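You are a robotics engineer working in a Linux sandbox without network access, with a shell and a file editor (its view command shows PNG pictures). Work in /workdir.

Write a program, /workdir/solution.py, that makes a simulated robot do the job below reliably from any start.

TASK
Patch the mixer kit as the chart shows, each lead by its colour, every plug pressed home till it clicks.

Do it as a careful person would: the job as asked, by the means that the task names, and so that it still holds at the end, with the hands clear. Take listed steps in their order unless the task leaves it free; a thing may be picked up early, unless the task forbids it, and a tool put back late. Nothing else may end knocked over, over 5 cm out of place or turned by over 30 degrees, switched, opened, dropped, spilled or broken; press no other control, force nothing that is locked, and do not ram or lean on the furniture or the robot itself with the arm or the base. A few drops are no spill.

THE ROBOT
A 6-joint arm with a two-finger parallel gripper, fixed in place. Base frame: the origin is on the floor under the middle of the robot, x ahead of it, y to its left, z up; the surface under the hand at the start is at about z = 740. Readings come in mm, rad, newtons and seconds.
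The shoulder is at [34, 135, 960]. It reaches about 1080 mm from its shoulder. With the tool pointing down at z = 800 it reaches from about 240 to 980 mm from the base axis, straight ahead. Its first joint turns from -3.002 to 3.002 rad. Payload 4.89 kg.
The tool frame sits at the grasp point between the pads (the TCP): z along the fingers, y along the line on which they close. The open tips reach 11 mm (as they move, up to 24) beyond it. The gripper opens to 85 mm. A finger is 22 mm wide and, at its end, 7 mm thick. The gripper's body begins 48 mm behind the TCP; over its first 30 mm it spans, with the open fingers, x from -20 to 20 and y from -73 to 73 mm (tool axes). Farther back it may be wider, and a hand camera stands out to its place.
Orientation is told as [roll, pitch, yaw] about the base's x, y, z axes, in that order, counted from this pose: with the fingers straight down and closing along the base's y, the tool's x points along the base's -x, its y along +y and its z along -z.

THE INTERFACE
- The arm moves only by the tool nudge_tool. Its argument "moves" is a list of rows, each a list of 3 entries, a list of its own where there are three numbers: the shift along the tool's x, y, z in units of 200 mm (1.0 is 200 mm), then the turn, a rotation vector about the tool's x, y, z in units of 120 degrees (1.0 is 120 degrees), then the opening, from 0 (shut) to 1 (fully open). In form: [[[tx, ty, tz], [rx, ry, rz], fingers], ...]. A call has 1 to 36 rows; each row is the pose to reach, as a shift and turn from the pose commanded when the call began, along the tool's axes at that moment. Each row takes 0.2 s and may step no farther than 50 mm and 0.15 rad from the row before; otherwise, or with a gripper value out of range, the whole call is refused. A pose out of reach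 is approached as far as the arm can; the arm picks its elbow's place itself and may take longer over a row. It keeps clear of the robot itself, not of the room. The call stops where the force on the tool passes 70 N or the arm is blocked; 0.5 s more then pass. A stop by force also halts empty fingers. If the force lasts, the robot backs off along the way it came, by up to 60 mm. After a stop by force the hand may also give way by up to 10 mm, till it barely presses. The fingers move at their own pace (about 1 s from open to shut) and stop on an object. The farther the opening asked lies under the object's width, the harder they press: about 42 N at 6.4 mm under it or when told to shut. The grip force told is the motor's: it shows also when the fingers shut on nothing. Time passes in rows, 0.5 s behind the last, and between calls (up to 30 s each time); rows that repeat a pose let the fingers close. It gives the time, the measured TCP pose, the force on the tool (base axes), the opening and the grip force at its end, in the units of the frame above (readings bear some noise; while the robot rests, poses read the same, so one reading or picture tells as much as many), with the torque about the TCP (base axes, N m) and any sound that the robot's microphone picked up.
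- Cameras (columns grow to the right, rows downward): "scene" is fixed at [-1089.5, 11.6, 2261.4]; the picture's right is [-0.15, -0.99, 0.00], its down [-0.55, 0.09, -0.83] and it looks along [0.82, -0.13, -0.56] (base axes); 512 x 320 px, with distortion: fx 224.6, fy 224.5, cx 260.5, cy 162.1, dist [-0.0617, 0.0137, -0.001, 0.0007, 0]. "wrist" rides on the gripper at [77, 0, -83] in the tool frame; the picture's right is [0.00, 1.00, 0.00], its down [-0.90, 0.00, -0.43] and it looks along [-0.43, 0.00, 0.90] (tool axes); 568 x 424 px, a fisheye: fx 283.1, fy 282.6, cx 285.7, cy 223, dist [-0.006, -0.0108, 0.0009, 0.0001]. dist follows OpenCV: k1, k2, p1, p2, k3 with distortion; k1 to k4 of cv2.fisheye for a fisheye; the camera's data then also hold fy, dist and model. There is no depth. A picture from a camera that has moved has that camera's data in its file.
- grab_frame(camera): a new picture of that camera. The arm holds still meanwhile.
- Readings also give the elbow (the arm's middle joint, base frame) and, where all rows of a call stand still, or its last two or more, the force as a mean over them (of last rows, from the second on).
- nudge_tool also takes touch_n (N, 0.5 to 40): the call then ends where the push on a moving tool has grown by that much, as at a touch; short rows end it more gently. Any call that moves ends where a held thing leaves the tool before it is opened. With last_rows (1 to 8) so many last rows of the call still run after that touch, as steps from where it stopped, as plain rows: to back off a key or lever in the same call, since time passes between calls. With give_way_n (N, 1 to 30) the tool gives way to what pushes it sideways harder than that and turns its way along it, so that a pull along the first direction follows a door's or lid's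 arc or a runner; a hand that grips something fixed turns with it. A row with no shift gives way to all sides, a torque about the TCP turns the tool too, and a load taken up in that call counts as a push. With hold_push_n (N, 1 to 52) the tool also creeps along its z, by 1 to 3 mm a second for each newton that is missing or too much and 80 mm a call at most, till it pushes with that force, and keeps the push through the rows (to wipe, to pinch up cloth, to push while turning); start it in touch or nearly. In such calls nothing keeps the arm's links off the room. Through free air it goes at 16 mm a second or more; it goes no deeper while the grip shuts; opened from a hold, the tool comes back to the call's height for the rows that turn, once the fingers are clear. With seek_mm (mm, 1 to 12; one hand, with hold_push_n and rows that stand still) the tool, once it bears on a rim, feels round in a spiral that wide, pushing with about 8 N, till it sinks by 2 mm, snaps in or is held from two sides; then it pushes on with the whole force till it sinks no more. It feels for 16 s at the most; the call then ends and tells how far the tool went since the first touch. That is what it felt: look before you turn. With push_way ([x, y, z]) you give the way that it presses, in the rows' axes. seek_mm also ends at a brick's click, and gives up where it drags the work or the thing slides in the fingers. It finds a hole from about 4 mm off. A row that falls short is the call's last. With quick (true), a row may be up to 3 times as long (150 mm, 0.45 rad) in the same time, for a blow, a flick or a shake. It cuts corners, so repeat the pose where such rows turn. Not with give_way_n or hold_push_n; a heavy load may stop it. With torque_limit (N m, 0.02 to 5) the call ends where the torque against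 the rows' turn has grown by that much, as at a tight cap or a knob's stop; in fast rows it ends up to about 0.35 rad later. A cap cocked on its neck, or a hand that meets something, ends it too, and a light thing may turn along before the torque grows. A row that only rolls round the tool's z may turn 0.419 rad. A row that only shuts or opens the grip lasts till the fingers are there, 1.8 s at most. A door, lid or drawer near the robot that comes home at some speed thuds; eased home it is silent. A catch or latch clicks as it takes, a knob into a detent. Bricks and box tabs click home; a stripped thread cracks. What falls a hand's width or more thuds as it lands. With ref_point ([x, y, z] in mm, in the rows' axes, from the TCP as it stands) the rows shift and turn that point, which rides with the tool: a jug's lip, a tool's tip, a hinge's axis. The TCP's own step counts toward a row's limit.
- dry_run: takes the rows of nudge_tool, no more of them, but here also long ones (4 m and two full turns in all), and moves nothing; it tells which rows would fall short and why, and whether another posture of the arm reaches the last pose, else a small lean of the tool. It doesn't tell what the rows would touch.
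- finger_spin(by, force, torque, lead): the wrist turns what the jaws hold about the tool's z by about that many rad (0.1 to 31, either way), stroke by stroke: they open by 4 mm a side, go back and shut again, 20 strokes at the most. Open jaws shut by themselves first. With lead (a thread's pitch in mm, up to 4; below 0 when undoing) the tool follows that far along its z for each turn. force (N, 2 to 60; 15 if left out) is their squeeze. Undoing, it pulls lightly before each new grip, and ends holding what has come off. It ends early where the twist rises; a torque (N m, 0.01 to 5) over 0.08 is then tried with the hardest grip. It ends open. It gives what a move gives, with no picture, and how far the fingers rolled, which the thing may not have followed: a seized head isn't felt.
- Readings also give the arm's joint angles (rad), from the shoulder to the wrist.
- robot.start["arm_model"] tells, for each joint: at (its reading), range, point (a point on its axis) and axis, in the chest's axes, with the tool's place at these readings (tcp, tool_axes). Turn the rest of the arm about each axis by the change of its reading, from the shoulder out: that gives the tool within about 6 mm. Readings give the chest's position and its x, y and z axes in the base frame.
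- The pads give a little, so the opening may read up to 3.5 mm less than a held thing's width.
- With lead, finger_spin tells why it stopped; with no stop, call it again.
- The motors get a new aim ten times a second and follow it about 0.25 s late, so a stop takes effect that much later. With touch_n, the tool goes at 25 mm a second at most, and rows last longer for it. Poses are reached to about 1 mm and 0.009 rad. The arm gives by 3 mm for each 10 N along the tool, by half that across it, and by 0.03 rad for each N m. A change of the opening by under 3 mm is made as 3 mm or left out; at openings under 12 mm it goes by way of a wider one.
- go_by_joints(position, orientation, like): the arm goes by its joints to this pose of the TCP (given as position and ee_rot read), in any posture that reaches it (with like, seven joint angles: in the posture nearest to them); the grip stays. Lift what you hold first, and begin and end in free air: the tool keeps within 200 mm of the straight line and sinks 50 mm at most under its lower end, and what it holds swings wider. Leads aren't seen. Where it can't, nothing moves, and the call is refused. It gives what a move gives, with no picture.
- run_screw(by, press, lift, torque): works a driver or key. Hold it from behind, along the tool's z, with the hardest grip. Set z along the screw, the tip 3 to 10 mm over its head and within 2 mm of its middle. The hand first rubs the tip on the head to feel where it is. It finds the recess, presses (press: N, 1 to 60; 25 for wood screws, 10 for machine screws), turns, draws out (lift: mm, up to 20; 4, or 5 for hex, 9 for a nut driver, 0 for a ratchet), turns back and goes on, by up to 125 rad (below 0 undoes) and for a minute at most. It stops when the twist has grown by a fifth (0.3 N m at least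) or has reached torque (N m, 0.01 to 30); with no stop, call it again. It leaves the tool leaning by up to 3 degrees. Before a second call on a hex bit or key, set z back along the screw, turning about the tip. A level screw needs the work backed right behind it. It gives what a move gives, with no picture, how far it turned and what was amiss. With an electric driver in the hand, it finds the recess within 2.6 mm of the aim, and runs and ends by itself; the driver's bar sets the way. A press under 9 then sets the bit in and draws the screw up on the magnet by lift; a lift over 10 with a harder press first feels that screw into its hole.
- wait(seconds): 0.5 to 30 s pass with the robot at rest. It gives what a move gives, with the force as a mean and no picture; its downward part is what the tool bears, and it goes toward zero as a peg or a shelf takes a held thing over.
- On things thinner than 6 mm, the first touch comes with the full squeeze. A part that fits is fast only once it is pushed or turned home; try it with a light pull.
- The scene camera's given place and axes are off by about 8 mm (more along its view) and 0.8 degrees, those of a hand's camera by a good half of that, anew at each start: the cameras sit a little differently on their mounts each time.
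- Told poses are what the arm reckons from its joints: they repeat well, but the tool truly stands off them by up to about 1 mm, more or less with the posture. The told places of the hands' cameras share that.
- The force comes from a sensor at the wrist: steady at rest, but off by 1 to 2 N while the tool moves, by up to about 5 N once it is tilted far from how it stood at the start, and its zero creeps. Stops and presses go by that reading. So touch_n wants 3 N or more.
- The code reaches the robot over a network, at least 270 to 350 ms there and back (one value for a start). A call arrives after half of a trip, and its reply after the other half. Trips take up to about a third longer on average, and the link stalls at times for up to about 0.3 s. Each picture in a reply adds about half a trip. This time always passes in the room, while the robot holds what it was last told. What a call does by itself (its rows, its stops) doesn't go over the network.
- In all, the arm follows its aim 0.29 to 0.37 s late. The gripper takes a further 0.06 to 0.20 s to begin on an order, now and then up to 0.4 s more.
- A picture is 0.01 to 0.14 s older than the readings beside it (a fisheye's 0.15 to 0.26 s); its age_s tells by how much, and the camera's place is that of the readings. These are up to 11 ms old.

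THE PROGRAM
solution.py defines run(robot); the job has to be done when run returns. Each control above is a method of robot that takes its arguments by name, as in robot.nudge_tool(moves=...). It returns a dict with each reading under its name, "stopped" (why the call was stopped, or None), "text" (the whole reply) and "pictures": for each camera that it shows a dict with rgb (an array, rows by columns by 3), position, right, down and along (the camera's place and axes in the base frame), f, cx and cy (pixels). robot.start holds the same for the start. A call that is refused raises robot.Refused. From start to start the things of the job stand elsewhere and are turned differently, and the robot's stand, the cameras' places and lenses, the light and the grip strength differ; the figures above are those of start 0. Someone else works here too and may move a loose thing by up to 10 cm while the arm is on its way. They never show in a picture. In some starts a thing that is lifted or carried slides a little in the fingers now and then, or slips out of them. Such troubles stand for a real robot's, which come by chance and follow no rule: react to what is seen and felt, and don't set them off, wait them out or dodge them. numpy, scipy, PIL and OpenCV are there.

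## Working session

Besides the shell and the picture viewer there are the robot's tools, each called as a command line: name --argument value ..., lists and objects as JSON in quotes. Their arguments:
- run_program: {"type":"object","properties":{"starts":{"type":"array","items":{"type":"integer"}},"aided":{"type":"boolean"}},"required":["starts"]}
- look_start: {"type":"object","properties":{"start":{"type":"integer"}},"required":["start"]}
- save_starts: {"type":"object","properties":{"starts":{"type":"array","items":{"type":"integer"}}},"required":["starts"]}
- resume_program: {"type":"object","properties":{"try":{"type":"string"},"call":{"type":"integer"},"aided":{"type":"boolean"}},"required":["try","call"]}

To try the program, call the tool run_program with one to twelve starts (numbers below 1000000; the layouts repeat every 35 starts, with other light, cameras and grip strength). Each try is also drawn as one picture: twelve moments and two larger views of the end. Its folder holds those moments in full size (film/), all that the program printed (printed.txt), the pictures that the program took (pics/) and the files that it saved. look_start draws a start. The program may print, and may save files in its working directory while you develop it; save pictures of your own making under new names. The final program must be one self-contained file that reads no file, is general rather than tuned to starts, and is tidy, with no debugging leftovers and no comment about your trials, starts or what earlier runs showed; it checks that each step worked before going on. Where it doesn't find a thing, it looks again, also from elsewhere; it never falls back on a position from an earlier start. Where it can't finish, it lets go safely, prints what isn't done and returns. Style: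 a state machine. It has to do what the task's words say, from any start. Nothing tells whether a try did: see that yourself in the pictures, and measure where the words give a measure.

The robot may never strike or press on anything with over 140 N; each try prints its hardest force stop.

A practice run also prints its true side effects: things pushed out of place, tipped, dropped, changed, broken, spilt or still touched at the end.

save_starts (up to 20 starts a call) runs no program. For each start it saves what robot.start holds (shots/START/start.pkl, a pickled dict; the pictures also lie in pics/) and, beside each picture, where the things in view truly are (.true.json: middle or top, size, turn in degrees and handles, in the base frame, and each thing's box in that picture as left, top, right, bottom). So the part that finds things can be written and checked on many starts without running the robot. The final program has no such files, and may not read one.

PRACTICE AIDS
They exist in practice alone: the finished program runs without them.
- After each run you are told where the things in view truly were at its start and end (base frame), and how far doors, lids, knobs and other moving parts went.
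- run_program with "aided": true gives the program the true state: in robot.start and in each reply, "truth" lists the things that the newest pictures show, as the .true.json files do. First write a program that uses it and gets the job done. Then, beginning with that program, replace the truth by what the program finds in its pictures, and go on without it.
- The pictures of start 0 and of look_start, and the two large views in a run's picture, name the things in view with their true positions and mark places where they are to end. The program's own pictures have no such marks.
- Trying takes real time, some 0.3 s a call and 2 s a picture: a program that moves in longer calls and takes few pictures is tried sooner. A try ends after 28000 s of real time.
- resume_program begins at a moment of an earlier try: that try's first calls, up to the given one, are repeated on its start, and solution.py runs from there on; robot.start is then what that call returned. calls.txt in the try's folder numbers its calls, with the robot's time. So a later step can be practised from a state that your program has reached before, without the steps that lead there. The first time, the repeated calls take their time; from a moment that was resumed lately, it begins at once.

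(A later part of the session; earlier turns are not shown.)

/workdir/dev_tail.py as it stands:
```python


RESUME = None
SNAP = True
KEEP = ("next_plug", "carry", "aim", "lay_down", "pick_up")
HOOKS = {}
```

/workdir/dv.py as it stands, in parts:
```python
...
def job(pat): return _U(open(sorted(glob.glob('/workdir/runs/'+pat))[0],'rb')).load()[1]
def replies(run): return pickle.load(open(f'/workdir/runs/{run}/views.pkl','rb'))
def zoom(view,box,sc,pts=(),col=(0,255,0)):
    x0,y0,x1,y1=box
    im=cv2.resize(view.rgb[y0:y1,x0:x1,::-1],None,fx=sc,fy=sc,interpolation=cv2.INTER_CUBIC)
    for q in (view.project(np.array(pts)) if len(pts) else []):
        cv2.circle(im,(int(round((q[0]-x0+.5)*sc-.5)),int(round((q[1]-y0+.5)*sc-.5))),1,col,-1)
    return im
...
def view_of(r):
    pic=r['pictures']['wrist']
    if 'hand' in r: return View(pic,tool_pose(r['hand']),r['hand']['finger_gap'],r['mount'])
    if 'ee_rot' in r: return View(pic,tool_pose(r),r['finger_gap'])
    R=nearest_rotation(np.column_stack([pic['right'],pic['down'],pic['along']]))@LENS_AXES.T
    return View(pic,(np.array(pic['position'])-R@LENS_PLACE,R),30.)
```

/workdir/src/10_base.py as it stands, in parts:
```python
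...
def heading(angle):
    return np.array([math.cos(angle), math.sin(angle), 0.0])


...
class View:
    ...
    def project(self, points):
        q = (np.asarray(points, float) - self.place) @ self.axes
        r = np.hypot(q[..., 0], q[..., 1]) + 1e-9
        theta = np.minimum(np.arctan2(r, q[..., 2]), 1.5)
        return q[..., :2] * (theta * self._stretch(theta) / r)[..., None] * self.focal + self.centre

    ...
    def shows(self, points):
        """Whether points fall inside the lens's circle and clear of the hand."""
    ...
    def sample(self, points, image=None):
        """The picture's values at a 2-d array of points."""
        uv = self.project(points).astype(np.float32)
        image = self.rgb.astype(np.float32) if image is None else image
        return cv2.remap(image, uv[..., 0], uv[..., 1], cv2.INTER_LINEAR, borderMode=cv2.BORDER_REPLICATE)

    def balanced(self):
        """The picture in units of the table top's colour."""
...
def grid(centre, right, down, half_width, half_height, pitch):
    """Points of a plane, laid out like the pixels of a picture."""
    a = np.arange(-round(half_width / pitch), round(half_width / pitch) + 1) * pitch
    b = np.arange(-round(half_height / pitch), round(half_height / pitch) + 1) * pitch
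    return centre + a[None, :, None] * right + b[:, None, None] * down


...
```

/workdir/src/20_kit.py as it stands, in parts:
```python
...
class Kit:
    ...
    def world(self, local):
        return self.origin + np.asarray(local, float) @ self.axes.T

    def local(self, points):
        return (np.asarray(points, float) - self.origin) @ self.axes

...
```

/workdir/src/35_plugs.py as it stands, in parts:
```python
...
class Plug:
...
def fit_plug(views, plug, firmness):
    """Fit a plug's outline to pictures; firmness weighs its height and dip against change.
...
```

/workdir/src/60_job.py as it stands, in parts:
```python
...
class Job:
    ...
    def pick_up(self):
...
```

View /workdir/v/a.png

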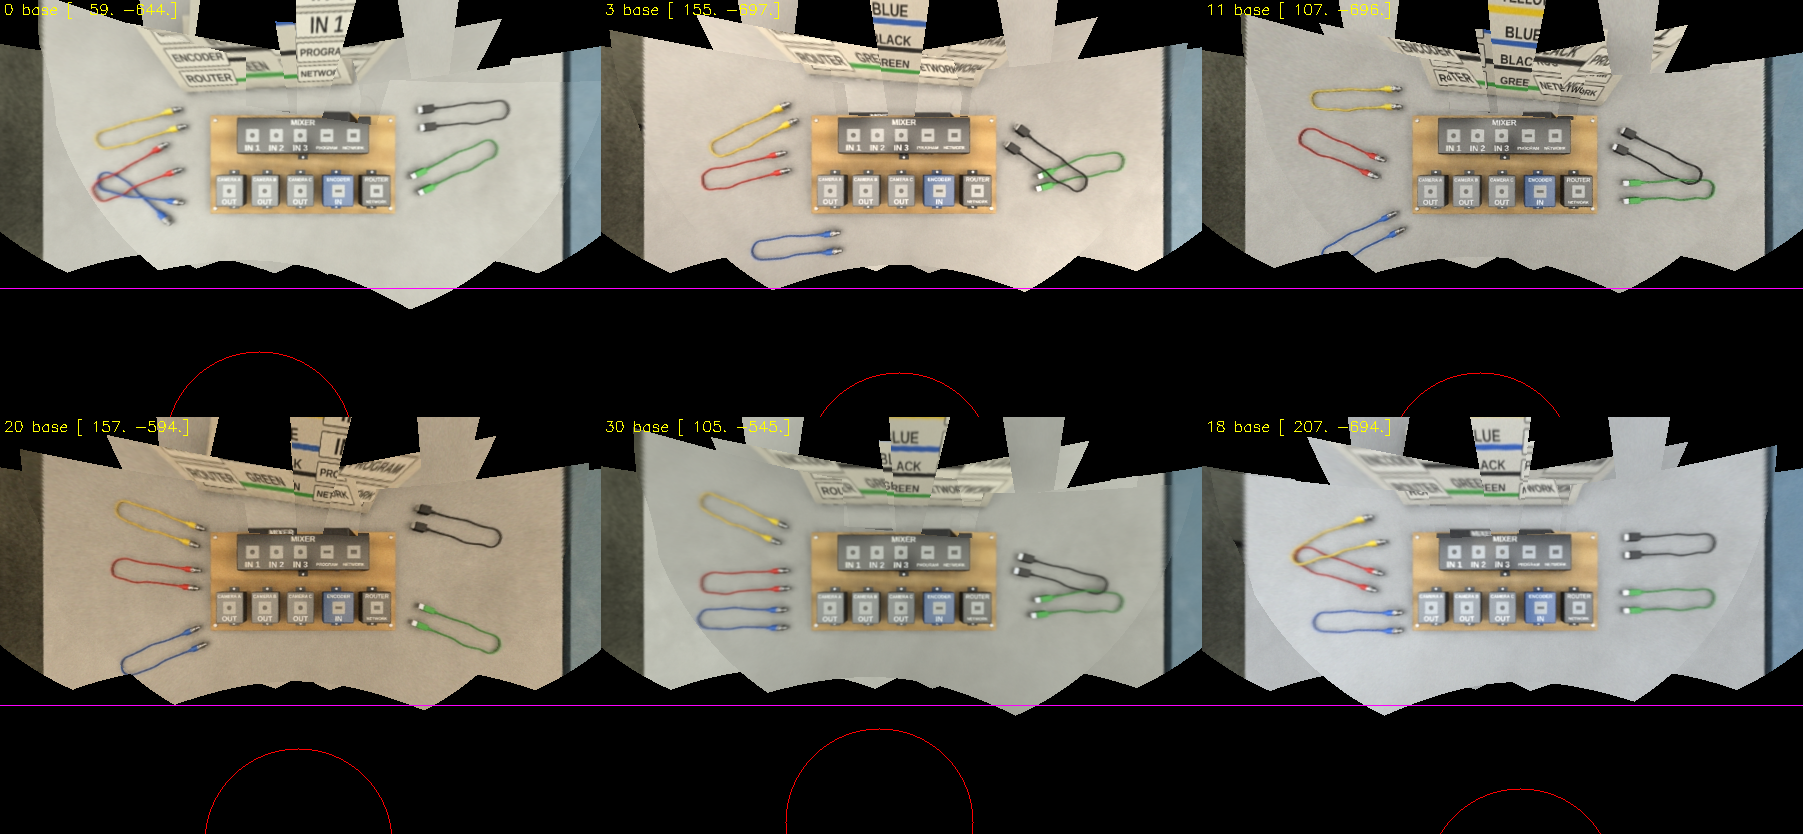

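```bash
cd /workdir && sed -i 's/^BOARD = .*/BOARD = (-60.0, 390.0, -60.0, 180.0, 9.0)/' src/20_kit.py && cat > t2.py <<'E'
exec(open('dv.py').read())
for run,i in (('019_start30',(17,29)),('019_start0',(17,34))):
    R=replies(run); j=job(run+'/st018*'); k=j.kit
    for n in i:
        v=view_of(R[n-1]); g=grid(k.world([330,-330,0]),k.u,-k.v,3,120,1.0); b=v.sample(g).mean(axis=(1,2)); print(run,n,-210-np.argmin(np.diff(b)))
R=replies('019_start0'); ims=[]
for f in sorted(glob.glob('runs/019_start0/st*pick_up.pkl'))+sorted(glob.glob('runs/019_start30/st*pick_up.pkl')):
    j=job(f[5:])
    if j.plug.kind=='bnc': continue
    out=[]
    for r0 in (-60,-30,0,30,60,90):
        p,sh=fit_plug([j.view]+j.close_views,Plug(j.plug.colour,j.plug.face,[*j.plug.angles[:2],math.radians(r0)]),0.05)
        out.append(f"{math.degrees(p.angles[2]):.0f}:{sh:.2f}")
    print(f[5:26],j.socket,np.degrees(j.plug.angles[1:]).round(),*out)
    if j.socket=='PROGRAM' and len(ims)<4:
        for v in j.close_views:
            c=v.project(j.plug.middle).astype(int); v.rgb=(255*(v.rgb/255)**0.6).astype(np.uint8); ims.append(zoom(v,(c[0]-45,c[1]-45,c[0]+45,c[1]+45),4))
cv2.imwrite('v/a.png',np.hstack(ims))
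E
python t2.py
```

```text
019_start30 17 -341
019_start30 29 -342
019_start0 17 -343
019_start0 34 -343
019_start0/st026_002_ ROUTER [0. 1.] -40:0.89 -40:0.88 0:0.91 39:0.90 40:0.90 89:0.98
019_start0/st048_006_ NETWORK [1. 2.] -40:0.78 -40:0.78 2:0.92 41:0.78 41:0.78 92:0.92
019_start0/st069_010_ ENCODER [-0.  2.] -37:0.93 -37:0.93 2:0.96 18:0.96 18:0.96 84:0.58
019_start0/st085_013_ ENCODER [-1.  1.] -37:0.84 -37:0.85 0:0.87 19:0.88 19:0.88 86:0.58
019_start0/st111_017_ PROGRAM [ 12. -23.] -84:0.54 -24:0.75 -23:0.76 24:0.65 24:0.64 97:0.56
019_start0/st125_019_ PROGRAM [ 11. -25.] -31:0.76 -25:0.77 -25:0.77 25:0.66 27:0.65 95:0.47
019_start0/st139_021_ PROGRAM [ 11. -26.] -31:0.76 -31:0.76 -26:0.77 26:0.66 27:0.66 111:0.55
019_start0/st153_023_ PROGRAM [ 11. -27.] -31:0.78 -31:0.77 -27:0.77 27:0.67 26:0.67 92:0.51
019_start0/st167_025_ PROGRAM [ 10. -28.] -30:0.82 -30:0.83 -28:0.84 26:0.73 26:0.72 104:0.53
019_start0/st181_027_ PROGRAM [ 10. -27.] -29:0.80 -28:0.79 -28:0.79 29:0.71 29:0.72 92:0.57
019_start0/st195_029_ PROGRAM [ 10. -29.] -30:0.83 -30:0.83 -29:0.83 26:0.71 26:0.71 101:0.53
019_start30/st026_002 ROUTER [ 0. -0.] -40:0.89 -40:0.89 -0:0.90 40:0.89 40:0.89 89:0.96
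019_start30/st048_006 NETWORK [2. 0.] -41:0.84 -41:0.85 0:0.92 39:0.86 39:0.85 90:0.92
019_start30/st070_010 ENCODER [1. 0.] -30:0.73 -30:0.72 0:0.91 7:0.89 7:0.89 89:0.57
```

View /workdir/v/a.png

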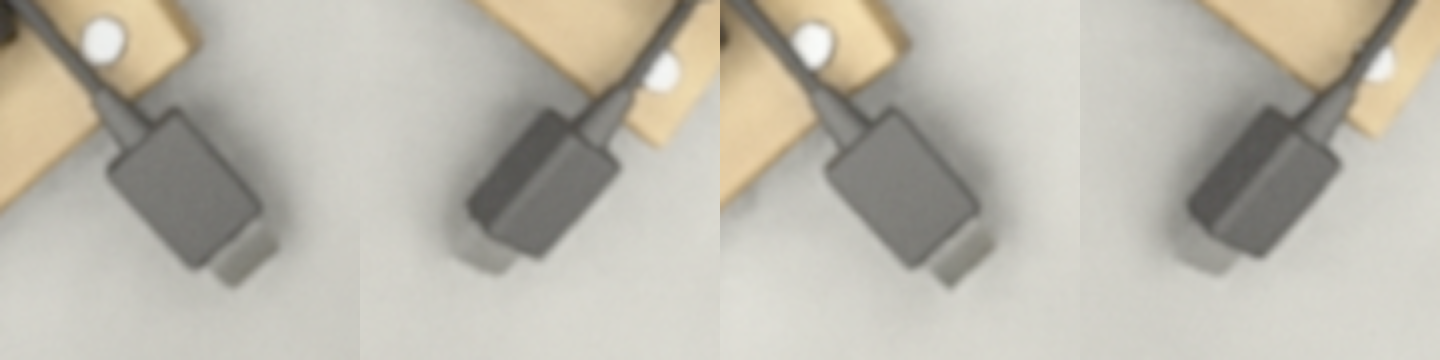

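```bash
cd /workdir && cat > t2.py <<'E'
exec(open('dv.py').read())
for run in ('019_start30','019_start0'):
    R=replies(run); j=job(run+'/st018*'); k=j.kit; H=[];W=[]
    for r in R[8:]:
        v=view_of(r); hsv=cv2.cvtColor(v.balanced(),cv2.COLOR_RGB2HSV)
        if v.place[2]<920: continue
        for t in r['truth']:
            if t['name']=='yellow plug' and t['tilt']>80:
                c=np.array(t['centre'])-5*heading(math.radians(t['yaw']+90))
                if v.shows(c[None]).all() and k.local(c)[0]<-70: H.append(v.sample(c[None,None],hsv)[0,0])
        P=k.world([[-45,60,9],[100,60,9],[-45,0,9],[375,100,9]]); W+=list(v.sample(P[None],hsv)[0][v.shows(P)])
    W=np.array(W); W=W[W[:,1]>0.4]
    print(np.percentile(H,[5,25,50,75,95],axis=0).T,np.percentile(W,[5,50,90,98],axis=0).T)
E
python t2.py
```

```text
[[47.35 48.29 49.02 49.5  49.9 ]
 [ 0.28  0.45  0.71  0.75  0.78]
 [ 0.8   1.21  1.27  1.32  1.36]] [[34.68 35.7  42.92 85.69]
 [ 0.41  0.44  0.51  0.67]
 [ 0.84  1.02  1.13  1.16]]
[[48.44 50.64 52.68 53.22 54.68]
 [ 0.45  0.51  0.57  0.59  0.62]
 [ 0.9   0.98  1.17  1.18  1.23]] [[32.07 35.49 36.92 67.5 ]
 [ 0.41  0.44  0.49  0.55]
 [ 0.76  1.02  1.07  1.1 ]]
```

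```bash
cd /workdir && wc -l src/*.py dev_*.py && cat build.sh lg.sh
```

```text
  225 src/10_base.py
  124 src/20_kit.py
  114 src/30_chart.py
  178 src/35_plugs.py
  128 src/40_room.py
  139 src/45_grasps.py
   65 src/47_held.py
   62 src/50_hand.py
  381 src/60_job.py
   74 dev_note.py
   31 dev_survey.py
    6 dev_tail.py
 1527 total
#!/bin/bash
cd /workdir
if [ "$1" = final ]; then cat src/*.py | grep -v '^\s*note(' > solution.py; else cat src/*.py dev_tail.py dev_note.py > solution.py; fi
python -c "import ast;ast.parse(open('solution.py').read())" && wc -l solution.py
#!/bin/bash
# compact log
sed -E 's/^[0-9]+s //; s/ +/ /g; s/\[ /[/g; s/ \]/]/g; s/ ang \[[^]]*\] z [0-9.]+//; s/inhand err\(way,across,top\)/ih/; s/true yaw [-0-9.]+ //; s/\.00//g' runs/$1/log.txt | cut -c1-${2:-150}
```

```bash
cd /workdir && cat src/10_base.py src/20_kit.py
```

```text
import collections
import copy
import functools
import itertools
import math

import cv2
import numpy as np
from scipy import ndimage
from scipy.optimize import least_squares, linear_sum_assignment
from scipy.spatial.transform import Rotation

UP = np.array([0.0, 0.0, 1.0])

# ---------------------------------------------------------------- geometry


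def unit(v):
    v = np.asarray(v, float)
    return v / np.linalg.norm(v)


def heading(angle):
    return np.array([math.cos(angle), math.sin(angle), 0.0])


def bearing(v):
    return math.atan2(v[1], v[0])


def wrap(angle):
    return (angle + math.pi) % (2 * math.pi) - math.pi


def cross(a, b):
    return np.array([a[1] * b[2] - a[2] * b[1], a[2] * b[0] - a[0] * b[2], a[0] * b[1] - a[1] * b[0]])


def turn(rotvec):
    return cv2.Rodrigues(np.asarray(rotvec, float))[0]


def rotvec_of(R):
    return Rotation.from_matrix(R).as_rotvec()


def nearest_rotation(M):
    u, _, vt = np.linalg.svd(M)
    return u @ vt


def at_height(p, z):
    return np.array([p[0], p[1], z], float)


def tool_pose(reply):
    R = Rotation.from_euler("xyz", reply["ee_rot"]).as_matrix() @ np.diag([-1.0, 1.0, -1.0])
    return np.array(reply["position"], float), R


# ---------------------------------------------------------------- the arm's kinematics

SHOULDER = np.array([60.0, 0.0, 960.0])
UPPER_ARM, FOREARM, SIDE_OFFSET, WRIST_LINK, HAND_LENGTH = 425.0, 392.0, 134.0, 100.0, 242.0
JOINT_RANGE = np.array([[-2.6, 2.6], [-1.2, 1.7], [0.22, 2.66], [-1.0, 4.5], [0.3, 2.84], [-3.02, 3.02]])


def arm_plane(p, z):
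    """Turn of the first joint, the shoulder's axis and the second wrist axis for a TCP and a finger direction."""
    w = p - HAND_LENGTH * z - SHOULDER
    q0 = bearing(w) - math.asin(min(1.0, SIDE_OFFSET / max(math.hypot(w[0], w[1]), 1.0)))
    side = heading(q0 + math.pi / 2)
    return q0, side, unit(cross(z, side))


def wrist_roll(p, R):
    link = arm_plane(p, R[:, 2])[2]
    return math.atan2(cross(R[:, 0], link) @ R[:, 2], -link @ R[:, 0])


def joints_for(p, R):
    """The six joint angles with the elbow up, or None where the pose is out of easy reach."""
    z = R[:, 2]
    q0, side, link = arm_plane(p, z)
    out = heading(q0)
    w = p - HAND_LENGTH * z - WRIST_LINK * link - SHOULDER
    a, b = w @ out, w[2]
    c = (a * a + b * b - UPPER_ARM ** 2 - FOREARM ** 2) / (2 * UPPER_ARM * FOREARM)
    if abs(c) > 1 or a < 120:
        return None
    elbow = math.acos(c)
    lift = math.atan2(a, b) - math.atan2(FOREARM * math.sin(elbow), UPPER_ARM + FOREARM * c)
    q = np.array([q0, lift, elbow, lift + elbow - math.atan2(-link[2], link @ out),
                  math.acos(np.clip(z @ side, -1, 1)), wrist_roll(p, R)])
    return q if np.all((q > JOINT_RANGE[:, 0]) & (q < JOINT_RANGE[:, 1])) else None


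def between(start, end, pivot=np.zeros(3), step=40.0, angle=0.13):
    """Poses from start to end: the pivot (tool frame) goes straight, and the last joint stays in its range."""
    (p0, R0), (p1, R1) = start, end
    a, b = p0 + R0 @ pivot, p1 + R1 @ pivot
    roll0, roll1 = wrist_roll(p0, R0), wrist_roll(p1, R1)
    axis = cross(R0[:, 2], R1[:, 2])
    swing = axis / max(np.linalg.norm(axis), 1e-9) * math.atan2(np.linalg.norm(axis), R0[:, 2] @ R1[:, 2])
    twist = rotvec_of((turn(swing) @ R0).T @ R1)[2]
    if abs(twist - (roll1 - roll0)) > math.pi:
        twist -= math.copysign(2 * math.pi, twist)
    turned = math.hypot(np.linalg.norm(swing), twist)
    n = max(1, math.ceil(max((np.linalg.norm(b - a) + turned * np.linalg.norm(pivot)) / step, turned / angle)))
    poses = []
    for t in np.arange(1, n + 1) / n:
        R = turn(swing * t) @ R0 @ turn(UP * twist * t)
        poses.append((a + (b - a) * t - R @ pivot, R))
    return poses


def halfway(start, end):
    poses = between(start, end)
    return poses[(len(poses) - 1) // 2][1]


# ---------------------------------------------------------------- the hand's camera

LENS_PLACE = np.array([77.0, 0.0, -83.0])
LENS_AXES = nearest_rotation(np.array([[0, 1, 0], [-0.9023, 0, -0.4313], [-0.4313, 0, 0.9023]]).T)


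def viewing_pose(target, distance, lens_side, slant=0.0):
    """Tool pose that shows the target in the part of the picture that the fingers leave free.

    The camera stands on the lens_side (a bearing) of the hand and sees the target from a direction
    that leans by slant from the vertical, toward that side."""
    side = heading(lens_side)
    eye = target + distance * (math.cos(slant) * UP + math.sin(slant) * side)
    lean = slant + 0.24
    along = -math.cos(lean) * UP - math.sin(lean) * side
    down = math.sin(lean) * UP - math.cos(lean) * side
    R = np.column_stack([cross(down, along), down, along]) @ LENS_AXES.T
    return eye - R @ LENS_PLACE, R


class View:
    """A picture of the hand's camera with its geometry, from the tool's pose and the fingers' gap."""

    def __init__(self, picture, pose, gap, mount=np.zeros(6)):
        self.rgb = np.asarray(picture["rgb"])
        self.pose, self.gap = pose, gap
        self.told_place, self.told_axes = pose[0] + pose[1] @ LENS_PLACE, pose[1] @ LENS_AXES
        self.focal = np.array([picture["f"], picture["fy"]])
        self.centre = np.array([picture["cx"], picture["cy"]])
        self.dist = np.array(picture["dist"])
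        self.remount(mount)

    def remount(self, mount):
        """Apply the error of the camera's mount: a shift and a turn in the camera's own axes."""
        self.place = self.told_place + self.told_axes @ mount[:3]
        self.axes = self.told_axes @ turn(mount[3:])

    def _stretch(self, theta):
        t, k = theta * theta, self.dist
        return 1 + t * (k[0] + t * (k[1] + t * (k[2] + t * k[3])))

    def project(self, points):
        q = (np.asarray(points, float) - self.place) @ self.axes
        r = np.hypot(q[..., 0], q[..., 1]) + 1e-9
        theta = np.minimum(np.arctan2(r, q[..., 2]), 1.5)
        return q[..., :2] * (theta * self._stretch(theta) / r)[..., None] * self.focal + self.centre

    def rays(self, pixels):
        m = (np.asarray(pixels, float) - self.centre) / self.focal
        r = np.linalg.norm(m, axis=-1) + 1e-9
        theta = r
        for _ in range(5):
            theta = r / self._stretch(theta)
        return np.concatenate([m * (np.sin(theta) / r)[..., None], np.cos(theta)[..., None]], -1) @ self.axes.T

    def on_level(self, pixels, z):
        d = self.rays(pixels)
        return self.place + d * ((z - self.place[2]) / np.minimum(d[..., 2], -1e-3))[..., None]

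    def shows(self, points):
        """Whether points fall inside the lens's circle and clear of the hand."""
        uv = self.project(points)
        u, v = uv[..., 0], uv[..., 1]
        off = np.abs(u - self.centre[0])
        inside = (u > 2) & (u < self.rgb.shape[1] - 3) & (v > 2) & (np.linalg.norm(uv - self.centre, axis=-1) < 282)
        point, lens = [(q - self.pose[0]) @ self.pose[1] for q in (np.asarray(points), self.place)]
        share = np.clip((lens[0] + 14) / np.maximum(lens[0] - point[..., 0], 1.0), 0, 1)
        between_pads = (np.abs(lens[1] + share * (point[..., 1] - lens[1])) < self.gap / 2 - 1) & (v < 385)
        return inside & (between_pads | (v < np.where(off < 105, 240, 305)))

    def sample(self, points, image=None):
        """The picture's values at a 2-d array of points."""
        uv = self.project(points).astype(np.float32)
        image = self.rgb.astype(np.float32) if image is None else image
        return cv2.remap(image, uv[..., 0], uv[..., 1], cv2.INTER_LINEAR, borderMode=cv2.BORDER_REPLICATE)

    def balanced(self):
        """The picture in units of the table top's colour."""
        rgb = self.rgb.astype(np.float32)
        some = rgb[20:300:4, 80:490:4].reshape(-1, 3)
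        grey = some[np.ptp(some, axis=1) < 0.3 * some.max(axis=1)]
        grey = grey if len(grey) > 50 else some
        light = grey.sum(axis=1)
        return rgb / np.median(grey[light >= np.percentile(light, 60)], axis=0).astype(np.float32)


def grid(centre, right, down, half_width, half_height, pitch):
    """Points of a plane, laid out like the pixels of a picture."""
    a = np.arange(-round(half_width / pitch), round(half_width / pitch) + 1) * pitch
    b = np.arange(-round(half_height / pitch), round(half_height / pitch) + 1) * pitch
    return centre + a[None, :, None] * right + b[:, None, None] * down


def peak_of(score):
    """Height and sub-pixel (column, row) of the highest value."""
    row, col = np.unravel_index(np.argmax(score), score.shape)

    def vertex(line, i):
        if i in (0, len(line) - 1):
            return float(i)
        return i + 0.5 * (line[i - 1] - line[i + 1]) / min(line[i - 1] - 2 * line[i] + line[i + 1], -1e-9)

    return float(score[row, col]), np.array([vertex(score[row], col), vertex(score[:, col], row)])


# ---------------------------------------------------------------- the kit

# Kit frame: origin on the table under camera A's socket, u along the front row, v toward the mixer.
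SOCKETS = {
    "CAMERA A": ("bnc", (0.0, 0.0, 40.0)),
    "CAMERA B": ("bnc", (80.0, 0.0, 40.0)),
    "CAMERA C": ("bnc", (160.0, 0.0, 40.0)),
    "ENCODER": ("hdmi", (246.0, 0.0, 40.0)),
    "ROUTER": ("rj45", (332.0, 0.0, 40.0)),
    "IN 1": ("bnc", (56.0, 123.0, 52.0)),
    "IN 2": ("bnc", (108.0, 123.0, 52.0)),
    "IN 3": ("bnc", (160.0, 123.0, 52.0)),
    "PROGRAM": ("hdmi", (218.0, 123.0, 52.0)),
    "NETWORK": ("rj45", (276.0, 123.0, 52.0)),
}
HOLES = {"bnc": (10.0, 10.0), "hdmi": (15.5, 6.0), "rj45": (13.0, 9.5)}
PLATE_SIDE = 28.0
BOARD = (-60.0, 390.0, -60.0, 180.0, 9.0)
TABLE_GUESS = 740.0


class Kit:
    def __init__(self, pose):
        self.pose = np.array(pose, float)
        self.origin, self.table = self.pose[:3], self.pose[2]
        self.u, self.v = heading(pose[3]), heading(pose[3] + math.pi / 2)
        self.axes = np.column_stack([self.u, self.v, UP])

    def world(self, local):
        return self.origin + np.asarray(local, float) @ self.axes.T

    def local(self, points):
        return (np.asarray(points, float) - self.origin) @ self.axes

    def socket(self, name):
        return self.world(SOCKETS[name][1])

    def middle(self):
        return self.world([(BOARD[0] + BOARD[1]) / 2, (BOARD[2] + BOARD[3]) / 2, 40.0])


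def board_outline(view):
    """Smallest rectangle round the wooden board in a view: middle, sides and bearing of the long side."""
    hsv = cv2.cvtColor(view.balanced(), cv2.COLOR_RGB2HSV)
    wood = (hsv[..., 0] > 22) & (hsv[..., 0] < 44) & (hsv[..., 1] > 0.3) & (hsv[..., 2] > 0.45)
    wood = ndimage.binary_opening(wood, iterations=2)
    pixels = np.argwhere(wood)[:, ::-1]
    points = view.on_level(pixels, TABLE_GUESS + BOARD[4])
    points = points[np.linalg.norm(points[:, :2], axis=1) < 1200, :2]
    if len(points) < 150:
        return None
    cells = ((points + 1200) / 8).astype(int)
    plan = np.zeros((301, 301), bool)
    plan[cells[:, 0], cells[:, 1]] = True
    labels = ndimage.label(ndimage.binary_dilation(plan, iterations=3))[0][cells[:, 0], cells[:, 1]]
    points = points[labels == np.bincount(labels).argmax()]
    middle, (a, b), angle = cv2.minAreaRect(points.astype(np.float32))
    return at_height(middle, TABLE_GUESS), (max(a, b), min(a, b)), math.radians(angle + (90 if a < b else 0))


def socket_pattern(kind, offsets):
    """Brightness of a socket's light plate with its hole, at some offsets (u, v) from its middle."""
    x, y = np.abs(offsets[..., 0]), np.abs(offsets[..., 1])
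    w, h = HOLES[kind]
    hole = np.hypot(x, y) - w / 2 if kind == "bnc" else np.maximum(x - w / 2, y - h / 2)
    plate = np.minimum(PLATE_SIDE / 2 - np.maximum(x, y), hole)
    return (0.5 + 0.5 * np.tanh(plate / 0.7)).astype(np.float32)


def match_pattern(patch, pattern):
    return peak_of(cv2.matchTemplate(*[a - cv2.GaussianBlur(a, (0, 0), 6) for a in (patch, pattern)], cv2.TM_CCOEFF_NORMED))


def find_socket(view, kit, name, reach):
    """Match quality and pixel of a socket, looked for within reach of where the kit's pose puts it."""
    pitch = 0.5
    centre = kit.socket(name)
    if not view.shows(grid(centre, kit.u, kit.v, 18.0, 18.0, 18.0)).all():
        return 0.0, None
    patch = view.sample(grid(centre, kit.u, kit.v, 17 + reach, 17 + reach, pitch))[..., 0]
    quality, at = match_pattern(patch, socket_pattern(SOCKETS[name][0], grid(np.zeros(2), *np.eye(2), 17, 17, pitch)))
    shift = at * pitch - reach
    return quality, view.project(centre + shift[0] * kit.u + shift[1] * kit.v)


def sight_sockets(views, kit, reach):
    found = [(view, name, *find_socket(view, kit, name, reach)) for view in views for name in SOCKETS]
    return [(view, name, pixel) for view, name, quality, pixel in found if quality > 0.6]


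def fit_kit(sightings, kit, mount):
    """Kit pose and camera mount that explain the sightings best, and the typical miss in pixels."""
    views = {id(view): view for view, _, _ in sightings}.values()

    def misses(x):
        for view in views:
            view.remount(x[4:])
        trial = Kit(x[:4])
        pixels = [view.project(trial.socket(name)) - pixel for view, name, pixel in sightings]
        return np.concatenate(pixels + [x[4:7] / 15, x[7:] / 0.03, [(x[2] - TABLE_GUESS) / 2]])

    fit = least_squares(misses, np.concatenate([kit.pose, mount]), loss="soft_l1", f_scale=0.5, x_scale="jac")
    miss = np.percentile(np.abs(misses(fit.x)[:-7]), 80)
    return Kit(fit.x[:4]), fit.x[4:], miss


def recognise_kit(view):
    """The kit's pose from a view of the whole board, or None."""
    outline = board_outline(view)
    if outline is None:
        return None
    middle, _, angle = outline
    guesses = []
    for yaw in (angle, angle + math.pi):
        kit = Kit([*middle, yaw])
        kit = Kit([*(2 * middle - kit.middle())[:2], TABLE_GUESS, yaw])
        guesses.append((sight_sockets([view], kit, 16.0), kit))
    sightings, kit = max(guesses, key=lambda guess: len(guess[0]))
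    if len(sightings) < 6:
        return None
    kit, _, miss = fit_kit(sightings, kit, np.zeros(6))
    return kit if miss < 1.0 else None
```

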